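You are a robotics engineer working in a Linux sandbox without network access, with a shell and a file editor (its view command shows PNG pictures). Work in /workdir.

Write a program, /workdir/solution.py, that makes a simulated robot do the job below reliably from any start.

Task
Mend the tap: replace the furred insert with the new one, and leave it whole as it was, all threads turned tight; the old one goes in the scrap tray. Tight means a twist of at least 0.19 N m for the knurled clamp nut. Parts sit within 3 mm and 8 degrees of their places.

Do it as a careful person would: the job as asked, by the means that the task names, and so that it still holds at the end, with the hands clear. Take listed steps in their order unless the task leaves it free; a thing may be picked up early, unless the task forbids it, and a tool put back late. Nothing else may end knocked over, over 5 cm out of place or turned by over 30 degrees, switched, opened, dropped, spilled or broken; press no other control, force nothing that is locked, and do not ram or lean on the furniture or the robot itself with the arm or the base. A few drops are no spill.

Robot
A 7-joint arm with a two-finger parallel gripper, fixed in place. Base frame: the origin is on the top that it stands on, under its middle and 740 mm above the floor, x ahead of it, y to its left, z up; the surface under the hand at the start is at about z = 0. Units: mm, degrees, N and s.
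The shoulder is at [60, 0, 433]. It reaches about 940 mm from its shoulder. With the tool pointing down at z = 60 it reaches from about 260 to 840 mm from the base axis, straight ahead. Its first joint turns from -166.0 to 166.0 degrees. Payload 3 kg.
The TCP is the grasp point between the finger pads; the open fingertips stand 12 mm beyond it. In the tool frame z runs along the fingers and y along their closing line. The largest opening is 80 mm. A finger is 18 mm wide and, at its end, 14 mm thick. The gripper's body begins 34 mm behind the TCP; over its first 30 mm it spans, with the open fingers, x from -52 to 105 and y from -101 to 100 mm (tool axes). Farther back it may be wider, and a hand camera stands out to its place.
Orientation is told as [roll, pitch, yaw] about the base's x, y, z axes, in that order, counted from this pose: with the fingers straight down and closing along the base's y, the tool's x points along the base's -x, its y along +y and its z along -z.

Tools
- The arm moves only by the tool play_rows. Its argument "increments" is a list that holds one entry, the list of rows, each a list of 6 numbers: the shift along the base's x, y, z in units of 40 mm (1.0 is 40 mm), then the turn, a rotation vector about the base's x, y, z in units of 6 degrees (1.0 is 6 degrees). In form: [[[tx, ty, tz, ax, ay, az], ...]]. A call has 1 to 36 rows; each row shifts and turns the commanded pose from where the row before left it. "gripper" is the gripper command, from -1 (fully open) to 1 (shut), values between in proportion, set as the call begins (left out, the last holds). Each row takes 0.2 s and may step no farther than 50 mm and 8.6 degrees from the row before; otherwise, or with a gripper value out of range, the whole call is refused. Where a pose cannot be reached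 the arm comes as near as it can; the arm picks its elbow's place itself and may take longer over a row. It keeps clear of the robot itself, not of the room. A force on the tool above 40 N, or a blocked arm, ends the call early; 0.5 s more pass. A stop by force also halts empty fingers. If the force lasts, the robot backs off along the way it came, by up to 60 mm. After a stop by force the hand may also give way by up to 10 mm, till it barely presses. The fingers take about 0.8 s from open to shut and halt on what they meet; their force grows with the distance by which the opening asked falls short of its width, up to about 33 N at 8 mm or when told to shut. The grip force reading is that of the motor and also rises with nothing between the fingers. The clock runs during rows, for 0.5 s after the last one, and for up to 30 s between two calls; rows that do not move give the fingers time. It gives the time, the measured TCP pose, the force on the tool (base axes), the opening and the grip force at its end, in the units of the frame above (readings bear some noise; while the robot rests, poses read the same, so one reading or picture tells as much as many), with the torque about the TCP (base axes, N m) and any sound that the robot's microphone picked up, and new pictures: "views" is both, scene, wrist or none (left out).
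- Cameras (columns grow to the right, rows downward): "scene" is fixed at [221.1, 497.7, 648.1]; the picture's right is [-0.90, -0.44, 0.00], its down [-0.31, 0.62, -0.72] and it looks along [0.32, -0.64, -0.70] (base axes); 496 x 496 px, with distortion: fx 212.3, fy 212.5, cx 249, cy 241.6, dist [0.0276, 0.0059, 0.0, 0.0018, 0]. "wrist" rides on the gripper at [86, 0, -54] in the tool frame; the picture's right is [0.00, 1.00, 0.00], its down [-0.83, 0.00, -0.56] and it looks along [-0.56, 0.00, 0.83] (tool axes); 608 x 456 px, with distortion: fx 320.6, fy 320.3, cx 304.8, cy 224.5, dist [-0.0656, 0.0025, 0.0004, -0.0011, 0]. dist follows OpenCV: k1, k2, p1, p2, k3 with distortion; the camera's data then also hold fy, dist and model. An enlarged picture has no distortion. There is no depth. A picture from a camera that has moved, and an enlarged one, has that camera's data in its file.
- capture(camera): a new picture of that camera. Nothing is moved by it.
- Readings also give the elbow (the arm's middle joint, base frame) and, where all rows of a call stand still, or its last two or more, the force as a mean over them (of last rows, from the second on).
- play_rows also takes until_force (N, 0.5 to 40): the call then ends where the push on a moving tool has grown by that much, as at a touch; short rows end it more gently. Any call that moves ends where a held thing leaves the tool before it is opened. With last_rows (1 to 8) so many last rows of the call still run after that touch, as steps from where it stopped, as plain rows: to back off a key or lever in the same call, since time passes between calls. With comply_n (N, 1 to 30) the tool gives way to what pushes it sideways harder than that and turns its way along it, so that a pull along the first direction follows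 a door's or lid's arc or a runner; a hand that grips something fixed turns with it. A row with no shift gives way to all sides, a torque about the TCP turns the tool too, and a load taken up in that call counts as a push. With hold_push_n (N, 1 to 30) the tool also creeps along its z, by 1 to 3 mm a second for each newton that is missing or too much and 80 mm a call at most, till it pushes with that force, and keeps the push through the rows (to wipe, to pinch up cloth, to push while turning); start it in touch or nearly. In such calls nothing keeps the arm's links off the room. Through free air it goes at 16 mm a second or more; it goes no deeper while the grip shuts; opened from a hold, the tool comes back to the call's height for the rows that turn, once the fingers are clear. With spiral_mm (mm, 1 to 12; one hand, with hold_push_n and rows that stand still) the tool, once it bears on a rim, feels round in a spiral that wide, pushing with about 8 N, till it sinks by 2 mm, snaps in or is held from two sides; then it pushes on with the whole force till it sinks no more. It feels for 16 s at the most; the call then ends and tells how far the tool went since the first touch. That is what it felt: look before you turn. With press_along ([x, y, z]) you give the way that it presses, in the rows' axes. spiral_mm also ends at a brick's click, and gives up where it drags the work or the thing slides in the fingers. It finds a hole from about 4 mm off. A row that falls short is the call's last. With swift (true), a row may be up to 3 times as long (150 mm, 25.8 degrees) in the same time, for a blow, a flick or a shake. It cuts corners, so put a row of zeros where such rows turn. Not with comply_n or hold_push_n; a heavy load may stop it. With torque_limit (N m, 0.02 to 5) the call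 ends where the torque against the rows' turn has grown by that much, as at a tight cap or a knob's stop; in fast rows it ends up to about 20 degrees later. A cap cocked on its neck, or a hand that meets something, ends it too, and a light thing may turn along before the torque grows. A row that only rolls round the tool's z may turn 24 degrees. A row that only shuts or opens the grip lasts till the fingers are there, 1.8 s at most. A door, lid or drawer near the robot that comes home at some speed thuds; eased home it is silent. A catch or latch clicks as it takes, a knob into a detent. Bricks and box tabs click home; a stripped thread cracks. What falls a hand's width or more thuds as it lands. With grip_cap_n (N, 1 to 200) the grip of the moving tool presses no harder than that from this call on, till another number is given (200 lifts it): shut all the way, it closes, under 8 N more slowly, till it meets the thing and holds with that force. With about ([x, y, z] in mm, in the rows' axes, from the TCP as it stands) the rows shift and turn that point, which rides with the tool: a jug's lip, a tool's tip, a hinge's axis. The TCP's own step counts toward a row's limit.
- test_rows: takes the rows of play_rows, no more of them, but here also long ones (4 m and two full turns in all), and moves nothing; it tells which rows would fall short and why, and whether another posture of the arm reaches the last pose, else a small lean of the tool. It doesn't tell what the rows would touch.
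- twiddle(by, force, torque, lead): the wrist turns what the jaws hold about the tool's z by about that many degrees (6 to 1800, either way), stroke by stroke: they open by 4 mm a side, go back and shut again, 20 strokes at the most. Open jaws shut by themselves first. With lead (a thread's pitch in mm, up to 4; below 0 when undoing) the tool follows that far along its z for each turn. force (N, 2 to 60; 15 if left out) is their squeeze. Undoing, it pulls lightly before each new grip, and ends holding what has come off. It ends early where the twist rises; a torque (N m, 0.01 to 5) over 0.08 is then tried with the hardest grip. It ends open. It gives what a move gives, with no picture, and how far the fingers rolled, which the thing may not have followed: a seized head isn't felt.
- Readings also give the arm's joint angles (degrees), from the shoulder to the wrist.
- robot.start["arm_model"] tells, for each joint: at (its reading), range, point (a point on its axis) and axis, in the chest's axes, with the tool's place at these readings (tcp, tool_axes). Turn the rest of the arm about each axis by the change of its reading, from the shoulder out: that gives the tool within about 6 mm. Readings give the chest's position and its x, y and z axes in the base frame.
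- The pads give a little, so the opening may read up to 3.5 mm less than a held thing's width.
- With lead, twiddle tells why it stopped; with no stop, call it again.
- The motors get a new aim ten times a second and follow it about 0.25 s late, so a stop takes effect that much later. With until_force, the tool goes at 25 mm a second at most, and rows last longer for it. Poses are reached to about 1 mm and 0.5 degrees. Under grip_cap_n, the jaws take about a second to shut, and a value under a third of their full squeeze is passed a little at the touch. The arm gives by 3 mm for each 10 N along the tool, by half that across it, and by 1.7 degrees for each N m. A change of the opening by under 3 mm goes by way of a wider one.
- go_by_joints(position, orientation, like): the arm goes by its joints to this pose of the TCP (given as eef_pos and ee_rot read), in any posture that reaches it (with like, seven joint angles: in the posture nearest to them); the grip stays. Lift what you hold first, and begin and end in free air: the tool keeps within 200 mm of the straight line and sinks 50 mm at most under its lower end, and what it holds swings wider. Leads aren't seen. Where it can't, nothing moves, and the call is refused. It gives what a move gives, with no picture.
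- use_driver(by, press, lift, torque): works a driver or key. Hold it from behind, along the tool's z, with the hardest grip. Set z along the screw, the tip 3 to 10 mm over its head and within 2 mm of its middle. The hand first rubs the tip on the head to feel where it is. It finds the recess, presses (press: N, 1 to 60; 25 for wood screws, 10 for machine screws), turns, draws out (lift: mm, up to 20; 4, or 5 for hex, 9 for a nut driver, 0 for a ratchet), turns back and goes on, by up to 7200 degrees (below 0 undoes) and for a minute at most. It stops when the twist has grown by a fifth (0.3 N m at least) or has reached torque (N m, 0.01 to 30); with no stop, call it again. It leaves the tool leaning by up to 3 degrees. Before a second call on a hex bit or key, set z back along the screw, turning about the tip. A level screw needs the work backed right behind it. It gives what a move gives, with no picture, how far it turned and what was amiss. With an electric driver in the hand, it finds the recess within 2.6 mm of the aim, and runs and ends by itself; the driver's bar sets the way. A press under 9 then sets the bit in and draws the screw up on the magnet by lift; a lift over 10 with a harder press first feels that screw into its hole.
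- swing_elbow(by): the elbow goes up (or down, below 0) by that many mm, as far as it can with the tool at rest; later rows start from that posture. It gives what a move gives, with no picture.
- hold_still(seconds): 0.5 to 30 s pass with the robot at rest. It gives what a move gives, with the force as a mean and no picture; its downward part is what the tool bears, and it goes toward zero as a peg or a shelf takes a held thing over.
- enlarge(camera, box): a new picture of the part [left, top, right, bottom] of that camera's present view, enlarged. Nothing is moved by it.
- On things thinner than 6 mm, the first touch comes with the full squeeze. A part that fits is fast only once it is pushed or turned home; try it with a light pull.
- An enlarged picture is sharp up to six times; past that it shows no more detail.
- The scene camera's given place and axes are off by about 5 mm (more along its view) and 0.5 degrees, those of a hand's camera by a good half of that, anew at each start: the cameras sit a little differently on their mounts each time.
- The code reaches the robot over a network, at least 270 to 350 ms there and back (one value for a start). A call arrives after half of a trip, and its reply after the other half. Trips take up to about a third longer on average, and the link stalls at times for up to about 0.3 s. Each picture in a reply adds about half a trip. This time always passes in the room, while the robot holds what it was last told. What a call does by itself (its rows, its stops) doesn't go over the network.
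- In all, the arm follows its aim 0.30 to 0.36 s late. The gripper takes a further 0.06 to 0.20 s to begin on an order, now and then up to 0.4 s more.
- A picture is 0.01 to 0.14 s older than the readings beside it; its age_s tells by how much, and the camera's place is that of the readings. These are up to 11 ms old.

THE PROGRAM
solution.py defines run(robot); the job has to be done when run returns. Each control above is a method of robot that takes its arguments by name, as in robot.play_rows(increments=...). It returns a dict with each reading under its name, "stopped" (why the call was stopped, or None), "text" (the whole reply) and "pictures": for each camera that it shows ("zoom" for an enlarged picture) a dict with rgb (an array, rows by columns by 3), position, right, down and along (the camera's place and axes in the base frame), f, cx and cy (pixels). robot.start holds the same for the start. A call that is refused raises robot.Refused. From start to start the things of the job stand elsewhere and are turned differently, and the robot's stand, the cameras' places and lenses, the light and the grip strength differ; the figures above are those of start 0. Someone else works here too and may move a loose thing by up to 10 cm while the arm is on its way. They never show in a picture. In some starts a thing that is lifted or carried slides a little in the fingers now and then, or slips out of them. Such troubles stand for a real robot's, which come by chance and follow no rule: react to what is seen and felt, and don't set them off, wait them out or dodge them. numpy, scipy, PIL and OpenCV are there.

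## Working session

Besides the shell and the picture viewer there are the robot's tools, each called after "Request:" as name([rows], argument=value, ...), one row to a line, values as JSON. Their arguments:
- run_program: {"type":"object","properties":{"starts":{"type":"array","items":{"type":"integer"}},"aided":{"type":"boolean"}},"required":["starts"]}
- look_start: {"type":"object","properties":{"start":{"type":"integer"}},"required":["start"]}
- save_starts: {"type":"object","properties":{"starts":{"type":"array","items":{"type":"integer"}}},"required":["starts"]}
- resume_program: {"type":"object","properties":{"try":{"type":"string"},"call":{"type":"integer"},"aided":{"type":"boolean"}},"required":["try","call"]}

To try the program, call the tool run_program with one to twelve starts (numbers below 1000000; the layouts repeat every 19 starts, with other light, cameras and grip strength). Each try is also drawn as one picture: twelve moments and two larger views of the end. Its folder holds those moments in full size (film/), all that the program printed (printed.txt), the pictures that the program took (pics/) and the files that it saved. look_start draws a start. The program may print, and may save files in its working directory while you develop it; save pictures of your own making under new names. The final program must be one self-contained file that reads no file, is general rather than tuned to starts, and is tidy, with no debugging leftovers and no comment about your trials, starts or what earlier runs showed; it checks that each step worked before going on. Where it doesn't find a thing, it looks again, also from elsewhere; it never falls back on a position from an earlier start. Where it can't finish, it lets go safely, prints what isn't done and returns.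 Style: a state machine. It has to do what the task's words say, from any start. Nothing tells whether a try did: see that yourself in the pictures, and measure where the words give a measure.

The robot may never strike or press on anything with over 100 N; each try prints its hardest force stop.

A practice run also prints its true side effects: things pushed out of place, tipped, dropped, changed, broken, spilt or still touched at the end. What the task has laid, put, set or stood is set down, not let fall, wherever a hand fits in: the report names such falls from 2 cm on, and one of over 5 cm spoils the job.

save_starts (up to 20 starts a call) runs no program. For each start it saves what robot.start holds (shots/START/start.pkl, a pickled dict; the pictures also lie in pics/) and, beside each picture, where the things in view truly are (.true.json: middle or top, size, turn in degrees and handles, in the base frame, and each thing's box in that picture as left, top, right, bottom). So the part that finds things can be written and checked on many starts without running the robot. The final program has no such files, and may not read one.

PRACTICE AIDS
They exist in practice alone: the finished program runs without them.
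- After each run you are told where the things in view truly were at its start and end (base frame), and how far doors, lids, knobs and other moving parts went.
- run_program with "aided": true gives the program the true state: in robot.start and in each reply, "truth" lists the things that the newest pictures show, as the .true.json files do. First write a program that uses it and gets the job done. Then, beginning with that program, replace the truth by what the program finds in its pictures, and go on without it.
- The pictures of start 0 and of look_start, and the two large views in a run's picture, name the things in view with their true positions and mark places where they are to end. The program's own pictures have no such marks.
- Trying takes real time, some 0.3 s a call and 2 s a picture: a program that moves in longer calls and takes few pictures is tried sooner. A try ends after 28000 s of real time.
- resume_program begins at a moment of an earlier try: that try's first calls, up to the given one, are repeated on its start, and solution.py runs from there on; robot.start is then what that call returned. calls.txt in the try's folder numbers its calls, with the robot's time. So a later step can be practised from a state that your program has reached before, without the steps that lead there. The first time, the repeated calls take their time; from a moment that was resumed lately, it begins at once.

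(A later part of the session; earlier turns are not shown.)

```bash
cd /workdir && ls && wc -l src/* && cat build.sh && cat src/a_geometry.py src/b_things.py
```

```text
build.sh
bundle.py
dev.py
dims.json
dv.py
exp
lst.py
mend.py
mk.sh
mont.py
pics
runs
shots
solution.py
src
start0
state.pkl
  149 src/a_geometry.py
   75 src/b_things.py
  281 src/c_vision.py
  200 src/d_arm.py
  173 src/e_bench.py
  367 src/f_job.py
   64 src/z_dev.py
 1309 total
#!/bin/bash
# build.sh [dev|final]
cat src/[a-y]_*.py > mend.py
[ "$1" = dev ] && cat mend.py src/z_dev.py > solution.py
[ "$1" = final ] && cp mend.py solution.py
python3 -c "import mend"
"""Mends a mixer tap: strips it, swaps the furred insert and builds it up again.

Units are mm, degrees, N and s. Poses are 4 x 4 matrices in the base frame.
"""
import math
from dataclasses import dataclass, field
from itertools import chain

import cv2
import numpy as np
from numpy.linalg import inv, norm
from scipy import ndimage
from scipy.spatial.transform import Rotation


# ---------------------------------------------------------------- geometry

def pose(place=(0, 0, 0), yaw=0.0, pitch=0.0, roll=0.0):
    matrix = np.eye(4)
    matrix[:3, :3] = Rotation.from_euler("xyz", [roll, pitch, yaw], degrees=True).as_matrix()
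    matrix[:len(place), 3] = place
    return matrix


def nudge(change):
    """The pose made of a shift and a rotation vector in degrees."""
    matrix = pose(change[:3])
    matrix[:3, :3] = Rotation.from_rotvec(change[3:], degrees=True).as_matrix()
    return matrix


def raised(matrix, z):
    return pose((0, 0, z)) @ matrix


def moved_to(matrix, place):
    moved = matrix.copy()
    moved[:len(place), 3] = place
    return moved


def apart(a, b):
    """The level distance between two poses."""
    return norm(a[:2, 3] - b[:2, 3])


def apply(matrix, points):
    return np.asarray(points, float) @ matrix[:3, :3].T + matrix[:3, 3]


def wrap(angle, period=360.0):
    return (angle + period / 2) % period - period / 2


def yaw_of(matrix):
    return math.degrees(math.atan2(matrix[1, 0], matrix[0, 0]))


def tilt_of(matrix):
    return math.degrees(math.acos(np.clip(matrix[2, 2], -1, 1)))


def heading(angle):
    return np.array([math.cos(math.radians(angle)), math.sin(math.radians(angle))])


def circle(radius, z, x=0.0, y=0.0):
    """Points of a level circle, each with its tangent."""
    a = np.linspace(0, 2 * np.pi, int(np.clip(3 * radius, 12, 64)), endpoint=False)
    c, s = np.cos(a), np.sin(a)
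    return np.c_[x + radius * c, y + radius * s, z + 0 * a, -s, c, 0 * a]


def line(start, end, spacing=2.0):
    """Points of a straight edge, each with its tangent."""
    start, end = np.array(start, float), np.array(end, float)
    length = norm(end - start)
    share = np.linspace(0, 1, int(np.clip(length / spacing, 5, 40)) + 2)[1:-1, None]
    return np.hstack([start + share * (end - start), 0 * share + (end - start) / length])


def rectangle(x0, x1, y, z, corner=0.0, spacing=2.0):
    """The four sides of a level rectangle, without its rounded corners."""
    return [line((x0 + corner, -y, z), (x1 - corner, -y, z), spacing),
            line((x1, corner - y, z), (x1, y - corner, z), spacing),
            line((x1 - corner, y, z), (x0 + corner, y, z), spacing),
            line((x0, y - corner, z), (x0, corner - y, z), spacing)]


class Shape:
    """A thing's look: its sharp edges, and the solids that may hide them.

    drums are (radius, bottom, top) about the z axis, blocks (x0, x1, half width, bottom, top).
    """

    def __init__(self, edges=(), drums=(), blocks=()):
        self.edges, self.drums, self.blocks = list(edges), list(drums), list(blocks)

    def __add__(self, other):
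        return Shape(self.edges + other.edges, self.drums + other.drums,
                     self.blocks + other.blocks)

    def raised(self, z):
        return Shape([edge + [0, 0, z, 0, 0, 0] for edge in self.edges],
                     [(r, z0 + z, z1 + z) for r, z0, z1 in self.drums],
                     [(x0, x1, y, z0 + z, z1 + z) for x0, x1, y, z0, z1 in self.blocks])

    def bare(self):
        """The solids alone."""
        return Shape([], self.drums, self.blocks)

    def boxes(self):
        """The solids' bounding boxes, each as two opposite corners."""
        return ([((-r, -r, z0), (r, r, z1)) for r, z0, z1 in self.drums]
                + [((x0, -y, z0), (x1, y, z1)) for x0, x1, y, z0, z1 in self.blocks])

    def outline(self):
        """Points all over the outside."""
        rings = [circle(r, z) for r, z0, z1 in self.drums for z in np.arange(z1, z0, -20)]
        rims = [side for x0, x1, y, _, z1 in self.blocks for side in rectangle(x0, x1, y, z1)]
        return np.vstack(self.edges + rings + rims)[::3, :3]

    def seen_from(self, eye):
        """The edge points that can be seen from a place, with their tangents."""
        edges = np.vstack(self.edges)
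        return edges[~self.hides(edges[:, :3], eye)]

    def hides(self, points, eye, skin=0.4):
        ray = eye - points
        ray[np.abs(ray) < 1e-6] = 1e-6

        def span(axis, low, high):
            ends = (np.array([[low + skin], [high - skin]]) - points[:, axis]) / ray[:, axis]
            return ends.min(0), ends.max(0)

        def crossed(*spans):
            enter, leave = zip(*spans)
            return np.maximum(np.max(enter, 0), 0) < np.minimum(np.min(leave, 0), 1)

        hidden = np.zeros(len(points), bool)
        flat = (ray[:, :2] ** 2).sum(1)
        nearest = -(points[:, :2] * ray[:, :2]).sum(1) / flat
        miss = ((points[:, :2] + nearest[:, None] * ray[:, :2]) ** 2).sum(1)
        for radius, z0, z1 in self.drums:
            half = np.sqrt(np.maximum((radius - skin) ** 2 - miss, 0) / flat)
            hidden |= crossed((nearest - half, nearest + half), span(2, z0, z1))
        for x0, x1, y, z0, z1 in self.blocks:
            hidden |= crossed(span(0, x0, x1), span(1, -y, y), span(2, z0, z1))
        return hidden


# ---------------------------------------------------------------- the things

# The tap's origin is on the table under its column, with x along the spout.
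# A part's origin is the middle of its foot.
PLATE = Shape(rectangle(-73.2, 134, 59, 6.7, 3) + [circle(31.8, 12.2)]
              + [circle(6.1, 8.6, x, y) for x in (-60.2, 119.4) for y in (-45, 45)],
              drums=[(28, 8, 87.5)], blocks=[(-73, 134, 59, 0, 6.5), (0, 126, 13.5, 50, 70)])
SPOUT = Shape(rectangle(30, 125, 12.5, 68)[:3])
SEAT = Shape([circle(20.7, 98), circle(18.6, 98.9), circle(27.7, 87.7)], drums=[(20.7, 88, 98)])
INSERT = Shape([circle(17.45, 20.85), circle(17.4, 0), circle(4, 21.3, 0, 10.5),
                circle(4, 21.3, 0, -10.5)] + rectangle(-7.9, 7.9, 3, 26.9, 0.7),
               drums=[(17.4, 0, 21)], blocks=[(-7.9, 7.9, 3, 21, 27)])
STEM = Shape(rectangle(-4.93, 4.93, 4.93, 71.2, 0.7)
             + [line((x, y, 50), (x, y, 70)) for x in (-4.93, 4.93) for y in (-4.93, 4.93)],
             blocks=[(-5, 5, 5, 45, 71.2)])
STEM_END = Shape(rectangle(-4.8, 4.8, 4.8, 71.3, 0.9, 0.45))
BOSS = STEM + Shape([circle(11.65, 45.15)], drums=[(11.9, 30, 45)])
CARTRIDGE = BOSS + Shape([circle(17.6, 0.5), circle(17.6, 7.1), circle(17.6, 11.8),
                          circle(18.95, 23.4), circle(18.85, 30.75)],
                         drums=[(17.6, 0, 24), (18.9, 23.4, 30.7)])
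NUT = Shape([circle(23.95, 0), circle(23.95, 54.3), circle(23, 55.45), circle(13.25, 55.35)],
            drums=[(23.95, 0, 54.5)])
SHROUD = Shape([circle(27.8, 0), circle(25.75, 62.35), circle(13.45, 65.35)],
               drums=[(27.8, 0, 57), (25.7, 57, 62.3)])
RING = Shape([circle(16.35, 0), circle(16.45, 7.15), circle(8.65, 8)], drums=[(16.35, 0, 7.2)])
LEVER = Shape([circle(18.7, 0), circle(16.9, 23.85)] + rectangle(20, 90.5, 7.1, 20.4, 1)[:3]
              + rectangle(20, 90, 8.8, 18, 1)[::2],
              drums=[(18.7, 0, 22)], blocks=[(0, 91, 7.5, 10, 20)])
WHOLE = PLATE + SPOUT + SHROUD.raised(88) + RING.raised(156).bare() + LEVER.raised(163)
TRAY = Shape(rectangle(-64.7, 64.7, 54.7, 23, 12) + rectangle(-60.5, 60.5, 50.5, 25, 9))
TRAY_FLOOR = 4.0

# Weights for the logarithms of red, green and blue: the sum is over 1 on that colour.
BLUE = (-5.0, 0.0, 5.0)
GREEN = (-3.5, 7.0, -3.5)


@dataclass(eq=False)
class Thing:
    """A loose thing: its look, how it is held and fitted, and where it is thought to be."""
    name: str
    shape: Shape
    radius: float
    height: float
    period: float = 0.0   # the turn after which it looks the same; 0 if it is round
    seat: float = 0.0     # the height of its foot as it sits loose in the tap
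    mouth: float = 0.0    # the height that its foot must clear on the way in or out
    grip: float = 0.0     # the TCP's height over its foot
    width: float = 0.0    # the opening that holds it
    tint: tuple = None
    likeness: float = 0.7  # the share of its edges that a picture must show
    rest: np.ndarray = field(default_factory=pose)  # how it lies on a level surface
    sag: np.ndarray = field(default_factory=pose)   # from its seat to its place in the whole tap
    pose: np.ndarray = None

    def fitted(self, tap):
        return raised(tap, self.seat) @ self.sag


class Things:
    def __init__(self):
        self.lever = Thing("lever", LEVER, 60, 26, 360, 164.5, 182, 14.5, 37.4, likeness=0.5,
                           rest=pose((0, 0, 2.5), pitch=7), sag=pose(pitch=3))
        self.ring = Thing("heat stop ring", RING, 17, 8, 0, 156, 182, 13.5, 31.7)
        self.shroud = Thing("shroud", SHROUD, 28, 66, 0, 88, 182, 63, 55, likeness=0.6)
        self.nut = Thing("clamp nut", NUT, 24, 56, 0, 94, 182, 56.5, 47.6, likeness=0.6,
                         sag=pose((0, 0, -5)))
        self.cartridge = Thing("cartridge", CARTRIDGE, 19, 72, 90, 110, 116, 46.5, 23.5)
        self.old = Thing("furred insert", INSERT, 18, 28, 180, 88, 99, 24.5, 33.6)
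        self.new = Thing("new insert", INSERT, 18, 28, 180, 88, 99, 24.5, 33.6, BLUE)
        self.tray = Thing("scrap tray", TRAY, 85, 25, 180, tint=GREEN, likeness=0.4)
        self.stack = [self.lever, self.ring, self.shroud, self.nut, self.cartridge]
        self.all = self.stack + [self.old, self.new, self.tray]
```

```bash
cd /workdir && cat src/c_vision.py
```

```text
# ---------------------------------------------------------------- vision

# The side views of a finger's tip and of its root: out from the pad, and along the tool.
FINGER_PROFILES = [[(-1, 13), (16, 13), (16, -8), (-1, -8)],
                   [(3, -4), (16, -2), (30, -22), (30, -45), (13, -45), (10, -24)]]


class Camera:
    """The hand camera: where it rides on the tool, and the error found in that."""

    def __init__(self, picture, tool):
        self.mount = inv(tool) @ self.stated(picture)
        self.lens = picture
        self.forget()

    def forget(self):
        self.error = np.zeros(6)
        self.knowledge = np.diag(np.array([2.0, 2.0, 3.0, 0.35, 0.35, 0.35]) ** -2)

    @staticmethod
    def stated(picture):
        matrix = pose(picture["position"])
        matrix[:3, :3] = np.transpose([picture["right"], picture["down"], picture["along"]])
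        return matrix


def to_pixels(picture, points):
    """Projects points that are given in the camera's own axes."""
    depth = np.maximum(points[..., 2], 1e-3)
    x, y = (np.clip(points[..., i] / depth, -2, 2) for i in (0, 1))
    k1, k2, p1, p2, k3 = picture.get("dist", np.zeros(5))
    r = x * x + y * y
    gain = 1 + r * (k1 + r * (k2 + r * k3))
    x, y = (x * gain + 2 * p1 * x * y + p2 * (r + 2 * x * x),
            y * gain + 2 * p2 * x * y + p1 * (r + 2 * y * y))
    return np.stack([picture["cx"] + picture["f"] * x,
                     picture["cy"] + picture.get("fy", picture["f"]) * y], -1)


def sample(image, pixels, border=cv2.BORDER_CONSTANT):
    pixels = np.asarray(pixels, np.float32)
    return cv2.remap(image, pixels[..., 0], pixels[..., 1], cv2.INTER_LINEAR, borderMode=border)


def slopes(image):
    return [cv2.Scharr(image, cv2.CV_32F, dx, 1 - dx, scale=1 / 32) for dx in (1, 0)]


class View:
    """One picture of the hand camera, with the fingers masked out."""

    def __init__(self, camera, picture, opening):
        self.camera, self.picture = camera, picture
        self.stated = camera.stated(picture)
        self.tool = self.stated @ inv(camera.mount)
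        rgb = cv2.GaussianBlur(np.asarray(picture["rgb"], np.float32) / 255, (0, 0), 1.0)
        self.lab = cv2.cvtColor(rgb, cv2.COLOR_RGB2Lab)
        self.slopes = slopes(self.lab)
        self.usable = np.zeros(rgb.shape[:2], np.uint8)
        self.usable[3:-3, 3:-3] = 1
        for side in (-1, 1):
            for profile in FINGER_PROFILES:
                corners = [(x, side * (opening / 2 + y), z) for y, z in profile for x in (-11, 11)]
                outline = self.project(apply(self.tool, corners)).round().astype(np.int32)
                cv2.fillConvexPoly(self.usable, cv2.convexHull(outline), 0)

    @property
    def frame(self):
        return self.stated @ nudge(self.camera.error)

    @property
    def eye(self):
        return self.frame[:3, 3]

    def project(self, points):
        return to_pixels(self.picture, apply(inv(self.frame), points))

    def shows(self, pixels):
        return sample(self.usable, pixels) > 0

    def colours(self, points):
        """The logarithms of red, green and blue at a grid of points, and which of them show."""
        pixels = self.project(points)
        rgb = cv2.GaussianBlur(np.asarray(self.picture["rgb"], np.float32), (0, 0), 1.2)
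        return np.log(sample(rgb, pixels) + 4), self.shows(pixels)

    def edge_field(self, points):
        """Edges on a level grid of points: strength and doubled direction as a complex number."""
        pixels = self.project(points)
        gx, gy = slopes(sample(self.lab, pixels, cv2.BORDER_REPLICATE))
        field = (gx * gx - gy * gy + 2j * gx * gy).sum(-1)
        size = np.sqrt(np.abs(field))
        shown = ndimage.binary_erosion(self.shows(pixels))
        return field / (size + 1e-6) / (size + 2.0) * shown

    def match(self, shape, placed, reach):
        """Pairs a shape's edge points with the picture's edges within reach (mm) of them.

        Gives the points, their pixels, the edge's normal there, a weight, and the pixels to a mm.
        """
        edges = shape.seen_from(apply(inv(placed), self.eye))
        points = apply(placed, edges[:, :3])
        pixels = self.project(points)
        keep = self.shows(pixels[None])[0] if len(edges) else np.zeros(0, bool)
        if keep.sum() < 3:
            return None
        edges, points, pixels = edges[keep], points[keep], pixels[keep]
        along = self.project(apply(placed, edges[:, :3] + 0.1 * edges[:, 3:])) - pixels
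        along /= norm(along, axis=1, keepdims=True) + 1e-9
        across = along[:, ::-1] * [1, -1]
        scale = self.picture["f"] / norm(points - self.eye, axis=1)
        width = max(reach * np.median(scale), 2.0)
        steps = np.arange(-math.ceil(width) - 1, math.ceil(width) + 1.5)
        probes = pixels[:, None] + steps[:, None] * across[:, None]
        gx, gy = (sample(g, probes) for g in self.slopes)
        rise, drift = (norm(gx * d[:, None, :1] + gy * d[:, None, 1:], axis=2)
                       for d in (across, along))
        strength = np.maximum(rise - 2 * drift - 0.15, 0) * self.shows(probes)
        strength = strength / (strength + 1.0)
        before, middle, after = rise[:, :-2], rise[:, 1:-1], rise[:, 2:]
        merit = strength[:, 1:-1] * (middle >= before) * (middle > after)
        index = np.arange(len(edges)), (merit * np.exp(-(steps[1:-1] / width) ** 2)).argmax(1)
        bend = np.minimum(before + after - 2 * middle, -1e-6)[index]
        offset = steps[1:-1][index[1]] + np.clip((before - after)[index] / (2 * bend), -1, 1)
        return edges[:, :3], pixels + offset[:, None] * across, across, merit[index], scale


def search(shape, views, guess, half, cell, turns=(0,), count=1):
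    """Tries a shape at every place of a square round a guess; gives the best poses."""
    eye = np.mean([view.eye for view in views], 0)
    edges = shape.seen_from(apply(inv(guess), eye if half < 200 else guess[:3, 3] + [0, 0, 2e3]))
    edges = edges[np.abs(edges[:, 3:] @ guess[2, :3]) < 0.5]
    edges = edges[::max(1, len(edges) // 160)]
    arms, tangents = edges[:, :3] @ guess[:3, :3].T, edges[:, 3:] @ guess[:3, :3].T
    size = 2 * int(half / cell) + 1
    rim = int(norm(arms[:, :2], axis=1).max() / cell) + 2
    axis = (np.arange(size + 2 * rim) - size // 2 - rim) * cell
    gx, gy = np.meshgrid(axis, axis)
    levels = np.round(arms[:, 2] / cell).astype(int)
    fields = {}
    for level in set(levels):
        grid = np.dstack([gx, gy, 0 * gx + arms[levels == level, 2].mean()]) + guess[:3, 3]
        field = sum(view.edge_field(grid) for view in views)
        fields[level] = [cv2.GaussianBlur(part.astype(np.float32), (0, 0), 0.7)
                         for part in (field.real, field.imag)]
    best, best_turn = np.full((size, size), -np.inf), np.zeros((size, size))
    for turn in turns:
        spin = np.exp(1j * math.radians(turn))
        spots = (arms[:, 0] + 1j * arms[:, 1]) * spin / cell + rim * (1 + 1j)
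        facings = -((tangents[:, 0] + 1j * tangents[:, 1]) * spin) ** 2
        score = np.zeros((size, size), np.float32)
        for spot, facing, level in zip(spots, facings, levels):
            i, j = round(spot.imag), round(spot.real)
            for part, share in zip(fields[level], (facing.real, facing.imag)):
                score += np.float32(share) * part[i:i + size, j:j + size]
        best_turn[score > best] = turn
        best = np.maximum(best, score)
    peaks = np.argwhere(best == ndimage.maximum_filter(best, 7))
    found = []
    for i, j in sorted(peaks, key=lambda peak: -best[tuple(peak)])[:count]:
        placed = pose(yaw=best_turn[i, j]) @ guess
        placed[:3, 3] = guess[:3, 3] + [axis[j + rim], axis[i + rim], 0]
        found.append(placed)
    return found


def refine(shape, views, guess, freedom, reaches=(3, 2, 1.2, 0.8), calibrate=False):
    """Draws a pose onto the edges in the views; gives it and how well they agree (0 to 1).

    freedom holds how far the pose may be off: three shifts and three turns in its own axes.
    With calibrate, the camera's error is corrected as well.
    """
    camera = views[0].camera
    free = np.flatnonzero(np.r_[freedom, [calibrate] * 6])
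    prior = np.zeros((12, 12))
    prior[:6, :6] = np.diag(np.maximum(freedom, 1e-3) ** -2.0)
    prior[6:, 6:] = camera.knowledge
    start = np.r_[np.zeros(6), camera.error]
    state, normal, agreement = start.copy(), prior, 0.0
    for reach in reaches:
        pairs = [(view, view.match(shape, guess @ nudge(state[:6]), reach)) for view in views]
        pairs = [(view, *match) for view, match in pairs if match]
        if not pairs:
            break
        merit, scale = (np.concatenate([pair[i] for pair in pairs]) for i in (4, 5))

        def misses(x):
            placed, eye = guess @ nudge(x[:6]), nudge(x[6:])
            return np.concatenate([
                ((to_pixels(view.picture, apply(inv(view.stated @ eye) @ placed, points))
                  - pixels) * across).sum(1) for view, points, pixels, across, _, _ in pairs])

        miss = misses(state)
        jacobian = np.transpose([(misses(state + 0.01 * np.eye(12)[i]) - miss) / 0.01
                                 for i in free])
        noise = np.hypot(0.6, 0.25 * scale)
        step = np.zeros(len(free))
        for _ in range(6):
            left = miss + jacobian @ step
            spread = np.maximum(0.3 * reach * scale, 0.7)
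            weight = merit / (1 + (left / spread) ** 2) ** 2 / noise ** 2 / 4
            normal = prior[np.ix_(free, free)] + jacobian.T @ (weight[:, None] * jacobian)
            pull = jacobian.T @ (weight * miss) + (prior @ (state - start))[free]
            step = -np.linalg.solve(normal, pull)
        state[free] += step
        camera.error = state[6:].copy()
        agreement = np.mean((merit > 0.15) & (np.abs(left) < np.hypot(1.0, 0.5 * scale)))
    if calibrate and agreement:
        camera.knowledge = inv(inv(normal)[-6:, -6:])
    return guess @ nudge(state[:6]), agreement


def has_tint(thing, views, placed):
    if thing.tint is None:
        return True
    spots = apply(placed, circle(0.7 * thing.radius, 0.75 * thing.height)[None, :, :3])
    seen = np.vstack([colours[shown] for colours, shown in (v.colours(spots) for v in views)])
    return len(seen) > 0 and np.median(seen @ thing.tint) > 1


def candidates(thing, views, centre, half):
    """The places in a wide square where a thing may stand on the table, the likeliest first."""
    big = thing.radius > 40
    turns = np.arange(0, thing.period, 5) if big else (0,)
    guess = pose(centre[:2], 0 if thing.pose is None else yaw_of(thing.pose)) @ thing.rest
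    places = search(thing.shape, views, guess, half, 4 if big else 2.5, turns,
                    60 if thing.tint else 8)
    places = [place for place in places if has_tint(thing, views, place)][:8]
    fits = [refine(thing.shape, views, place, [5, 5, 0, 0, 0, 6 * big], (5, 3, 2))
            for place in places]
    return [placed for placed, _ in sorted(fits, key=lambda fit: -fit[1])]


def turns_near(thing):
    """The turns to try about a thing's expected one."""
    span = min(thing.period / 2, 90 if thing.shape is INSERT else 45)
    return np.arange(-span, span + 1, 3)


def locate(thing, view, guess, half):
    """A standing thing's pose, if the view shows it within half (mm) of a guess."""
    freedom = [2, 2, 0, 0, 0, 5 * bool(thing.period)]
    places = search(thing.shape, [view], guess, half, max(1, half / 15), turns_near(thing), 2)
    placed, agreement = max((refine(thing.shape, [view], place, freedom) for place in places),
                            key=lambda fit: fit[1])
    return placed if agreement >= thing.likeness and has_tint(thing, [view], placed) else None


def locate_held(part, view, guess):
    """A part's pose between the fingers, where it may have turned, sunk or tipped."""
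    freedom = np.array([2, 2, 1.5, 0, 0, 5.0 * bool(part.period)])
    place = search(part.shape, [view], guess, 4, 0.5, turns_near(part))[0]
    placed, agreement = refine(part.shape, [view], place, freedom)
    tipped, better = refine(part.shape, [view], placed, freedom + [1, 0, 0, 4, 4, 0])
    if part.shape is LEVER or (tilt_of(inv(placed) @ tipped) > 3 and better > agreement + 0.05):
        placed, agreement = tipped, better
    if part.shape is CARTRIDGE:
        end, _ = max((refine(STEM_END, [view], placed @ pose(yaw=turn), [1, 1, 0.5, 0, 0, 20],
                             (1, 0.6, 0.4, 0.3)) for turn in (0, -10, 10)), key=lambda fit: fit[1])
        placed = placed @ pose(yaw=yaw_of(inv(placed) @ end))
    return placed if agreement >= part.likeness - 0.15 else None


def find_taps(views, centre, half):
    """The places where the whole tap may stand, each with its agreement, the likeliest first."""
    places = search(WHOLE, views, pose(centre[:2]), half, 5, np.arange(0, 360, 4), 3)
    fits = [refine(WHOLE, views, place, [8, 8, 0, 0, 0, 5], (8, 5, 3)) for place in places]
    return sorted(fits, key=lambda fit: -fit[1])


def cluttered(views, grid):
    """Which points of a grid on the table show something other than the bare top."""
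    colours, shown = (np.array(x) for x in zip(*(view.colours(grid) for view in views)))
    inner = norm(grid - grid.mean((0, 1)), axis=2) < 300
    red, green, blue = np.moveaxis(colours, -1, 0)
    redness, blueness, light = (x - np.median(x[shown & inner])
                                for x in (red - green, blue - green, green))
    bare = shown & (np.abs(redness) < 0.07) & (-0.2 < blueness) & (blueness < 0.045)
    return (bare & (light > -0.5)).sum(0) <= 0.55 * shown.sum(0)
```

```bash
cd /workdir && cat src/d_arm.py src/e_bench.py
```

```text
# ---------------------------------------------------------------- the arm

SHOULDER = np.array([60.0, 0.0, 433.0])
DOWN = pose(pitch=180)
WIDE_OPEN = 80.0
LEAST_TWIST, MIDDLE_TWIST, MOST_TWIST = -90.0, 45.0, 180.0


class Setback(Exception):
    """A step did not work; it may be tried again."""


class Slipped(Setback):
    """The part has left the fingers."""


def bearing(place):
    return math.degrees(math.atan2(place[1] - SHOULDER[1], place[0] - SHOULDER[0]))


def twist_of(tool):
    """The hand's turn against the arm's own direction."""
    return wrap(yaw_of(tool @ DOWN) - bearing(tool[:, 3]) - MIDDLE_TWIST) + MIDDLE_TWIST


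def upright(place, twist):
    """The tool's pose with the fingers straight down."""
    return pose(place, bearing(place) + twist) @ DOWN


def shortfall(tool):
    """How far a pose must move out from the base (in, below 0) to be well within reach."""
    out = np.r_[heading(bearing(tool[:, 3])), 0]
    offset = tool[:3, 3] - SHOULDER
    wrist = offset - 207 * tool[:3, 2] - 88 * (out - (out @ tool[:3, 2]) * tool[:3, 2])
    least, most = (math.sqrt(max(r * r - wrist[2] ** 2, 0)) - wrist @ out for r in (200, 703))
    return min(max(0, least, 228 - offset @ out), most)


def within_reach(tool):
    return pose(shortfall(tool) * heading(bearing(tool[:, 3]))) @ tool


def in_reach(tool):
    return shortfall(tool) == 0 and LEAST_TWIST + 10 <= twist_of(tool) <= MOST_TWIST - 10


def between(start, end, shares):
    """Poses on the straight way from one to another, with the wrist turning within its range."""
    def terms(tool):
        lean = tool @ inv(upright(tool[:3, 3], twist_of(tool)))
        return np.r_[tool[:3, 3], twist_of(tool),
                     Rotation.from_matrix(lean[:3, :3]).as_rotvec(degrees=True)]

    first, last = terms(start), terms(end)
    mixes = (first + share * (last - first) for share in shares)
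    return [moved_to(nudge(np.r_[0, 0, 0, x[4:]]) @ upright(x[:3], x[3]), x[:3]) for x in mixes]


def rows_through(poses):
    """The rows of play_rows that lead from the first pose through the others."""
    poses = np.array(poses)
    turns = Rotation.from_matrix(poses[1:, :3, :3] @ poses[:-1, :3, :3].transpose(0, 2, 1))
    return np.hstack([np.diff(poses[:, :3, 3], axis=0) / 40, turns.as_rotvec(degrees=True) / 6])


def leg(start, end, step=42.0, rate=8.0):
    """Poses to an end, at most step mm and rate degrees apart, with a soft start and stop."""
    count = max(norm(end[:3, 3] - start[:3, 3]) / step, abs(twist_of(end) - twist_of(start)) / rate)
    ramp = 3 if step > 10 else 1
    while True:
        count = math.ceil(count) + 1
        speeds = np.minimum(np.minimum(np.arange(count) + 1, np.arange(count, 0, -1)), ramp)
        poses = between(start, end, np.cumsum(speeds) / speeds.sum())
        poses = [within_reach(tool) for tool in poses]
        rows = rows_through([within_reach(start)] + poses)
        over = max(norm(rows[:, :3], axis=1).max() * 40 / step,
                   norm(rows[:, 3:], axis=1).max() * 6 / rate)
        if over <= 1:
            return poses
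        count = count * min(over, 1.2) - 0.5


class Arm:
    """Moves the hand, keeps its readings and takes its pictures."""

    def __init__(self, robot):
        self.robot = robot
        self.part = None    # what the fingers hold
        self.held = None    # its pose in the tool's frame
        self.read(robot.start)
        self.aim = self.tool
        self.camera = Camera(robot.start["pictures"]["wrist"], self.tool)

    def read(self, reply):
        roll, pitch, yaw = reply["ee_rot"]
        self.tool = pose(reply["eef_pos"], yaw, pitch, roll) @ DOWN
        self.opening = reply["grip_width"]
        self.torque = reply["moment"][2]

    def follow(self, poses, opening=None, **options):
        """Plays the rows through the poses; tells whether a touch or twist ended them early."""
        if opening is not None:
            options["gripper"] = float(np.clip(1 - opening / 40, -1, 1))
        guarded = options.keys() & {"until_force", "torque_limit", "hold_push_n"}
        stopped = None
        while poses and not stopped:
            batch, poses = poses[:36], poses[36:]
            rows = rows_through([self.aim] + batch)
            reply = self.robot.play_rows(increments=[rows.tolist()], **options)
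            self.read(reply)
            stopped = reply["stopped"] or ""
            short = "out of reach" in reply["text"]
            if "row's line" in stopped:
                self.aim = raised(batch[-1], self.tool[2, 3] - batch[-1][2, 3])
            elif stopped or short or "hold_push_n" in options:
                self.aim = self.tool
            else:
                self.aim = batch[-1]
            if self.part:
                self.part.pose = self.tool @ self.held
                if self.opening < self.part.width - 6:
                    raise Slipped(f"the {self.part.name} slipped from the fingers")
            if short or (stopped and not guarded):
                raise Setback(stopped or "a pose was out of reach")
        return bool(stopped)

    def move(self, *goals, opening=None):
        """Goes through free air by way of the goals."""
        goals = [within_reach(goal) for goal in goals]
        poses = [tool for start, end in zip([self.aim] + goals, goals) for tool in leg(start, end)]
        self.follow(poses, opening)

    def ease(self, goal, opening=None):
        """Comes slowly to a pose in free air nearby, and learns from what it is missed by."""
        for _ in range(3):
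            self.follow(leg(self.aim, goal, 5, 3) + [goal], opening)
            close = norm(self.tool[:3, 3] - goal[:3, 3]) < 1.5
            self.aim = between(self.aim, self.tool, [0.35 if close else 0.8])[0]
            if close:
                return

    def feel(self, z, force, step=5.0, slow=0.0):
        """Goes straight up or down to a height, the last mm slowly; tells whether it touched."""
        end = raised(self.aim, z - self.aim[2, 3])
        if slow and self.aim[2, 3] > z + slow:
            poses = leg(self.aim, raised(end, slow), step) + leg(raised(end, slow), end, 2)
        else:
            poses = leg(self.aim, end, 2 if slow else step)
        return self.follow(poses, until_force=force)

    def spin(self, twist, rise=0.0, rate=22.0, **options):
        """Turns the hand on the spot."""
        start = upright(self.aim[:3, 3], twist_of(self.aim))
        end = upright(self.aim[:3, 3] + [0, 0, rise], twist)
        return self.follow([start] + leg(start, end, 5, rate), **options)

    def shut_on(self, part):
        """Closes the fingers and makes sure that they hold the part."""
        self.follow([self.aim], opening=0)
        if abs(self.opening - part.width) > 3.5:
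            self.follow([self.aim], opening=part.width + 26)
            raise Setback(f"the fingers did not close on the {part.name}")
        self.part, self.held = part, inv(self.tool) @ part.pose
        self.held[1, 3] = 0

    def let_go(self, gap=24.0):
        self.part = None
        self.follow([self.aim], opening=self.opening + gap)

    def look(self):
        picture = self.robot.capture(camera="wrist")["pictures"]["wrist"]
        return View(self.camera, picture, self.opening)

    def look_at(self, thing, placed, margin):
        """An enlarged view of the room that a thing takes at a pose, with a margin round it."""
        low, high = (f(thing.shape.outline(), 0) for f in (np.min, np.max))
        corners = np.array(np.meshgrid(*zip(low - [margin, margin, 0], high + [margin, margin, 0])))
        to_camera = inv(self.tool @ self.camera.mount) @ placed
        pixels = to_pixels(self.camera.lens, apply(to_camera, corners.reshape(3, -1).T))
        size = np.array(self.camera.lens["rgb"].shape[1::-1])
        pixels = np.clip(pixels, 0, size)
        half = size / 2 * np.clip((np.ptp(pixels, axis=0) / size).max(), 1 / 6, 1)
        if half[0] > 0.45 * size[0]:
            return self.look()
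        middle = np.clip((pixels.min(0) + pixels.max(0)) / 2, half, size - half)
        box = [int(x) for x in np.r_[middle - half, middle + half]]
        picture = self.robot.enlarge(camera="wrist", box=box)["pictures"]["zoom"]
        return View(self.camera, picture, self.opening)

    def look_round(self, take=None):
        """Views to four sides from where the hand stands."""
        twists = np.linspace(LEAST_TWIST, MOST_TWIST, 4)
        views = []
        for twist in twists if twist_of(self.aim) < MIDDLE_TWIST else twists[::-1]:
            self.spin(twist)
            views.append((take or self.look)())
        return views


# ---------------------------------------------------------------- room to move

HAND_BOXES = [((-52, -101, -150), (40, 101, -34)), ((0, -60, -150), (112, 60, -34))]
WRIST_BOX = [((-250, -100, 135), (40, 100, 500))]
CLUTTER_HEIGHT = 300.0
HOVER = 65.0


def gap_to(boxes, frame, points):
    """The least distance from boxes in a frame to the points; below 0 if some lie inside."""
    local = apply(inv(frame), points)
    gaps = []
    for low, high in boxes:
        outside = np.maximum(low - local, local - high)
        gaps.append(norm(np.maximum(outside, 0), axis=1) + np.minimum(outside.max(1), 0))
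    return np.min(gaps, initial=200.0)


def clearance(tool, opening, points, part=None, held=None):
    """The least distance from the hand, the wrist and a held part to the points."""
    half = opening / 2
    fingers = [((-9, -half - 14, -5), (9, half + 14, 12)),
               ((-11, -half - 30, -34), (11, half + 30, -5))]
    points = points[np.abs(points[:, :2] - tool[:2, 3]).max(1) < 290]
    return min(gap_to(HAND_BOXES + fingers, tool, points),
               gap_to(WRIST_BOX, pose(tool[:3, 3], bearing(tool[:, 3])), points),
               gap_to(part.shape.boxes(), tool @ held, points) if part else np.inf)


class Bench:
    """What stands on the table, and the ways and poses that keep clear of it."""

    CELL, HALF = 5.0, 520.0

    def __init__(self, things):
        self.things = things
        self.tap = None
        self.clutter = np.zeros((0, 3))

    def map_clutter(self, views):
        """Takes whatever is neither bare table nor a known thing to be a tall obstacle."""
        axis = np.arange(-self.HALF, self.HALF + 1, self.CELL)
        self.grid = np.dstack(np.meshgrid(axis, axis, 0)) + self.tap[:3, 3]
        blocked = cluttered(views, self.grid)
        for placed, low, high in ((self.tap, (-90, -75), (165, 75)),
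                                  (self.things.tray.pose, (-80, -70), (80, 70)),
                                  (self.things.new.pose, (-32, -32), (32, 32))):
            local = apply(inv(placed), self.grid)[..., :2]
            blocked &= ~((local > low) & (local < high)).all(2)
        blocked = ndimage.binary_opening(blocked, iterations=2)
        blocked |= ndimage.binary_fill_holes(ndimage.binary_closing(blocked, iterations=4))
        self.room = ndimage.distance_transform_edt(~blocked) * self.CELL
        rim = self.grid[blocked & ~ndimage.binary_erosion(blocked, border_value=1)][::2]
        self.clutter = np.vstack([rim + [0, 0, z] for z in np.arange(CLUTTER_HEIGHT, 0, -29)])

    def is_open(self, placed):
        """Whether a place lies on the open table."""
        gaps = norm(self.grid[..., :2] - placed[:2, 3], axis=2)
        return gaps.min() < self.CELL and self.room.flat[gaps.argmin()] > 15

    def avoid(self, placed):
        """Keeps later parking away from a place."""
        self.room = np.minimum(self.room, norm(self.grid[..., :2] - placed[:2, 3], axis=2))

    def solids(self, without=None):
        """Points all over the tap and the loose things."""
        points = [apply(thing.pose, thing.shape.outline()) for thing in self.things.all
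                  if thing.pose is not None and thing is not without]
        if self.tap is not None:
            points.append(apply(self.tap, (PLATE + SEAT).outline()))
        return np.vstack(points + [np.zeros((0, 3))])

    def obstacles(self, without=None):
        return np.vstack([self.solids(without), self.clutter])

    def on_tap(self, part):
        return apart(part.pose, self.tap) < 12 and part.pose[2, 3] > 60

    def route(self, arm, goal, opening):
        """The corners of the lowest way up, across and down that keeps clear of everything."""
        solids = self.solids(arm.part)

        def gaps(poses, points):
            return [clearance(tool, opening, points, arm.part, arm.held) for tool in poses]

        lowest = max(arm.aim[2, 3], goal[2, 3])
        for z in np.arange(lowest, max(lowest + 1, CLUTTER_HEIGHT + 130), 12):
            ends = [within_reach(raised(tool, z - tool[2, 3])) for tool in (arm.aim, goal)]
            across = [within_reach(tool) for tool in between(*ends, np.linspace(0, 1, 20))]
            beside = gaps(across, self.clutter)
            if (min(gaps(across, solids)) > 14
                    and min(beside) > min(14, beside[0] - 5, beside[-1] - 5)):
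                break
        corners = [ends[0]] * (z > arm.aim[2, 3] + 1) + [ends[1]] * (z > goal[2, 3] + 1)
        return corners + [goal]

    def grasp(self, part, now, leans=(0,)):
        """The pose in which to take a part, and the room that the hand has in it."""
        obstacles = self.obstacles(part)
        if self.on_tap(part):
            stand = pose((*part.pose[:2, 3], part.seat), yaw_of(part.pose))
            obstacles = self.clutter
        else:
            stand = part.pose
        turns = range(0, 360, 15)
        if part.shape is LEVER:
            turns = [min((0, 180), key=lambda turn: abs(
                twist_of(self.tap @ pose(yaw=turn) @ DOWN) - MIDDLE_TWIST))]
        options = []
        for lean in leans:
            for turn in turns:
                tool = stand @ pose((0, 0, part.grip), turn, lean) @ DOWN
                room = clearance(tool, part.width + 26, obstacles)
                merit = (min(room, 25) - 0.1 * abs(lean) - 500 * (not in_reach(tool))
                         - 0.04 * abs(twist_of(tool) - MIDDLE_TWIST)
                         - 0.02 * abs(twist_of(tool) - twist_of(now)))
                options.append((merit, tool, room))
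        return max(options, key=lambda option: option[0])[1:]

    def fitting(self, part, held, target, twist):
        """The tool's pose that puts a held part at a pose in the tap, nearest to a twist."""
        step = max(part.period, 180) if part.period else 5
        tools = [target @ pose(yaw=turn) @ inv(held) for turn in range(0, 360, int(step))]
        return min(tools, key=lambda tool: abs(twist_of(tool) - twist) + 500 * (not in_reach(tool)))

    def parking(self, part, held, now):
        """The tool's pose that stands a held part on free table, out of later steps' way."""
        obstacles = self.obstacles(part)
        places = self.grid[::4, ::4][self.room[::4, ::4] > 60]
        spread = norm(places[:, :2] - SHOULDER[:2], axis=1)
        cost = norm(places - self.tap[:3, 3], axis=1)
        places = places[np.argsort(np.where((330 < spread) & (spread < 700), cost, np.inf))]
        places = places[:np.count_nonzero((330 < spread) & (spread < 700) & (cost < 330))]
        for ease in (1.0, 0.8, 0.6):
            free = np.ones(len(places), bool)
            for other in self.things.all:
                if other is not part and not self.on_tap(other):
                    tall = max(part.height, other.height) > 40
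                    visited = other in (self.things.new, self.things.tray)
                    least = 60 + other.radius + part.radius + 70 * (tall and visited)
                    free &= norm(places[:, :2] - other.pose[:2, 3], axis=1) > least * ease
            for place in places[free]:
                tools = [pose(place, turn) @ part.rest @ inv(held) for turn in range(0, 360, 30)]
                tools = [tool for tool in tools if abs(twist_of(tool) - MIDDLE_TWIST) < 85]
                for tool in sorted(tools, key=lambda x: abs(twist_of(x) - twist_of(now))):
                    if clearance(tool, part.width + 26, obstacles, part, held) > 40 * ease:
                        return tool
        raise Setback(f"there is no free place for the {part.name}")

    def in_tray(self, part, held):
        """The tool's pose that stands a held part in the tray, as near its middle as it can."""
        obstacles, tray = self.obstacles(part), self.things.tray.pose
        lean_axis = np.r_[heading(bearing(tray[:, 3]) - 90), 0]
        options = []
        for lean in (0, 8, 16, 24):
            lift = TRAY_FLOOR + part.radius * math.sin(math.radians(lean))
            for x, y in np.mgrid[-32:33:8, -24:25:8].reshape(2, -1).T:
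                stand = moved_to(nudge(np.r_[0, 0, 0, lean * lean_axis]), apply(tray, (x, y, lift)))
                if shortfall(stand @ inv(held)) == 0:
                    options.append((0.15 * math.hypot(x, y) + 0.3 * lean, stand))
        best, best_merit = None, -np.inf
        for cost, stand in sorted(options, key=lambda option: option[0])[:14]:
            for turn in range(0, 360, 15):
                tool = stand @ pose(yaw=turn) @ inv(held)
                room = clearance(tool, part.width + 12, obstacles)
                merit = min(room, 15) - cost - 0.02 * abs(twist_of(tool) - MIDDLE_TWIST)
                if in_reach(tool) and merit > best_merit:
                    best, best_merit = tool, merit
        if best is None:
            raise Setback("the scrap tray is out of reach")
        return best
```

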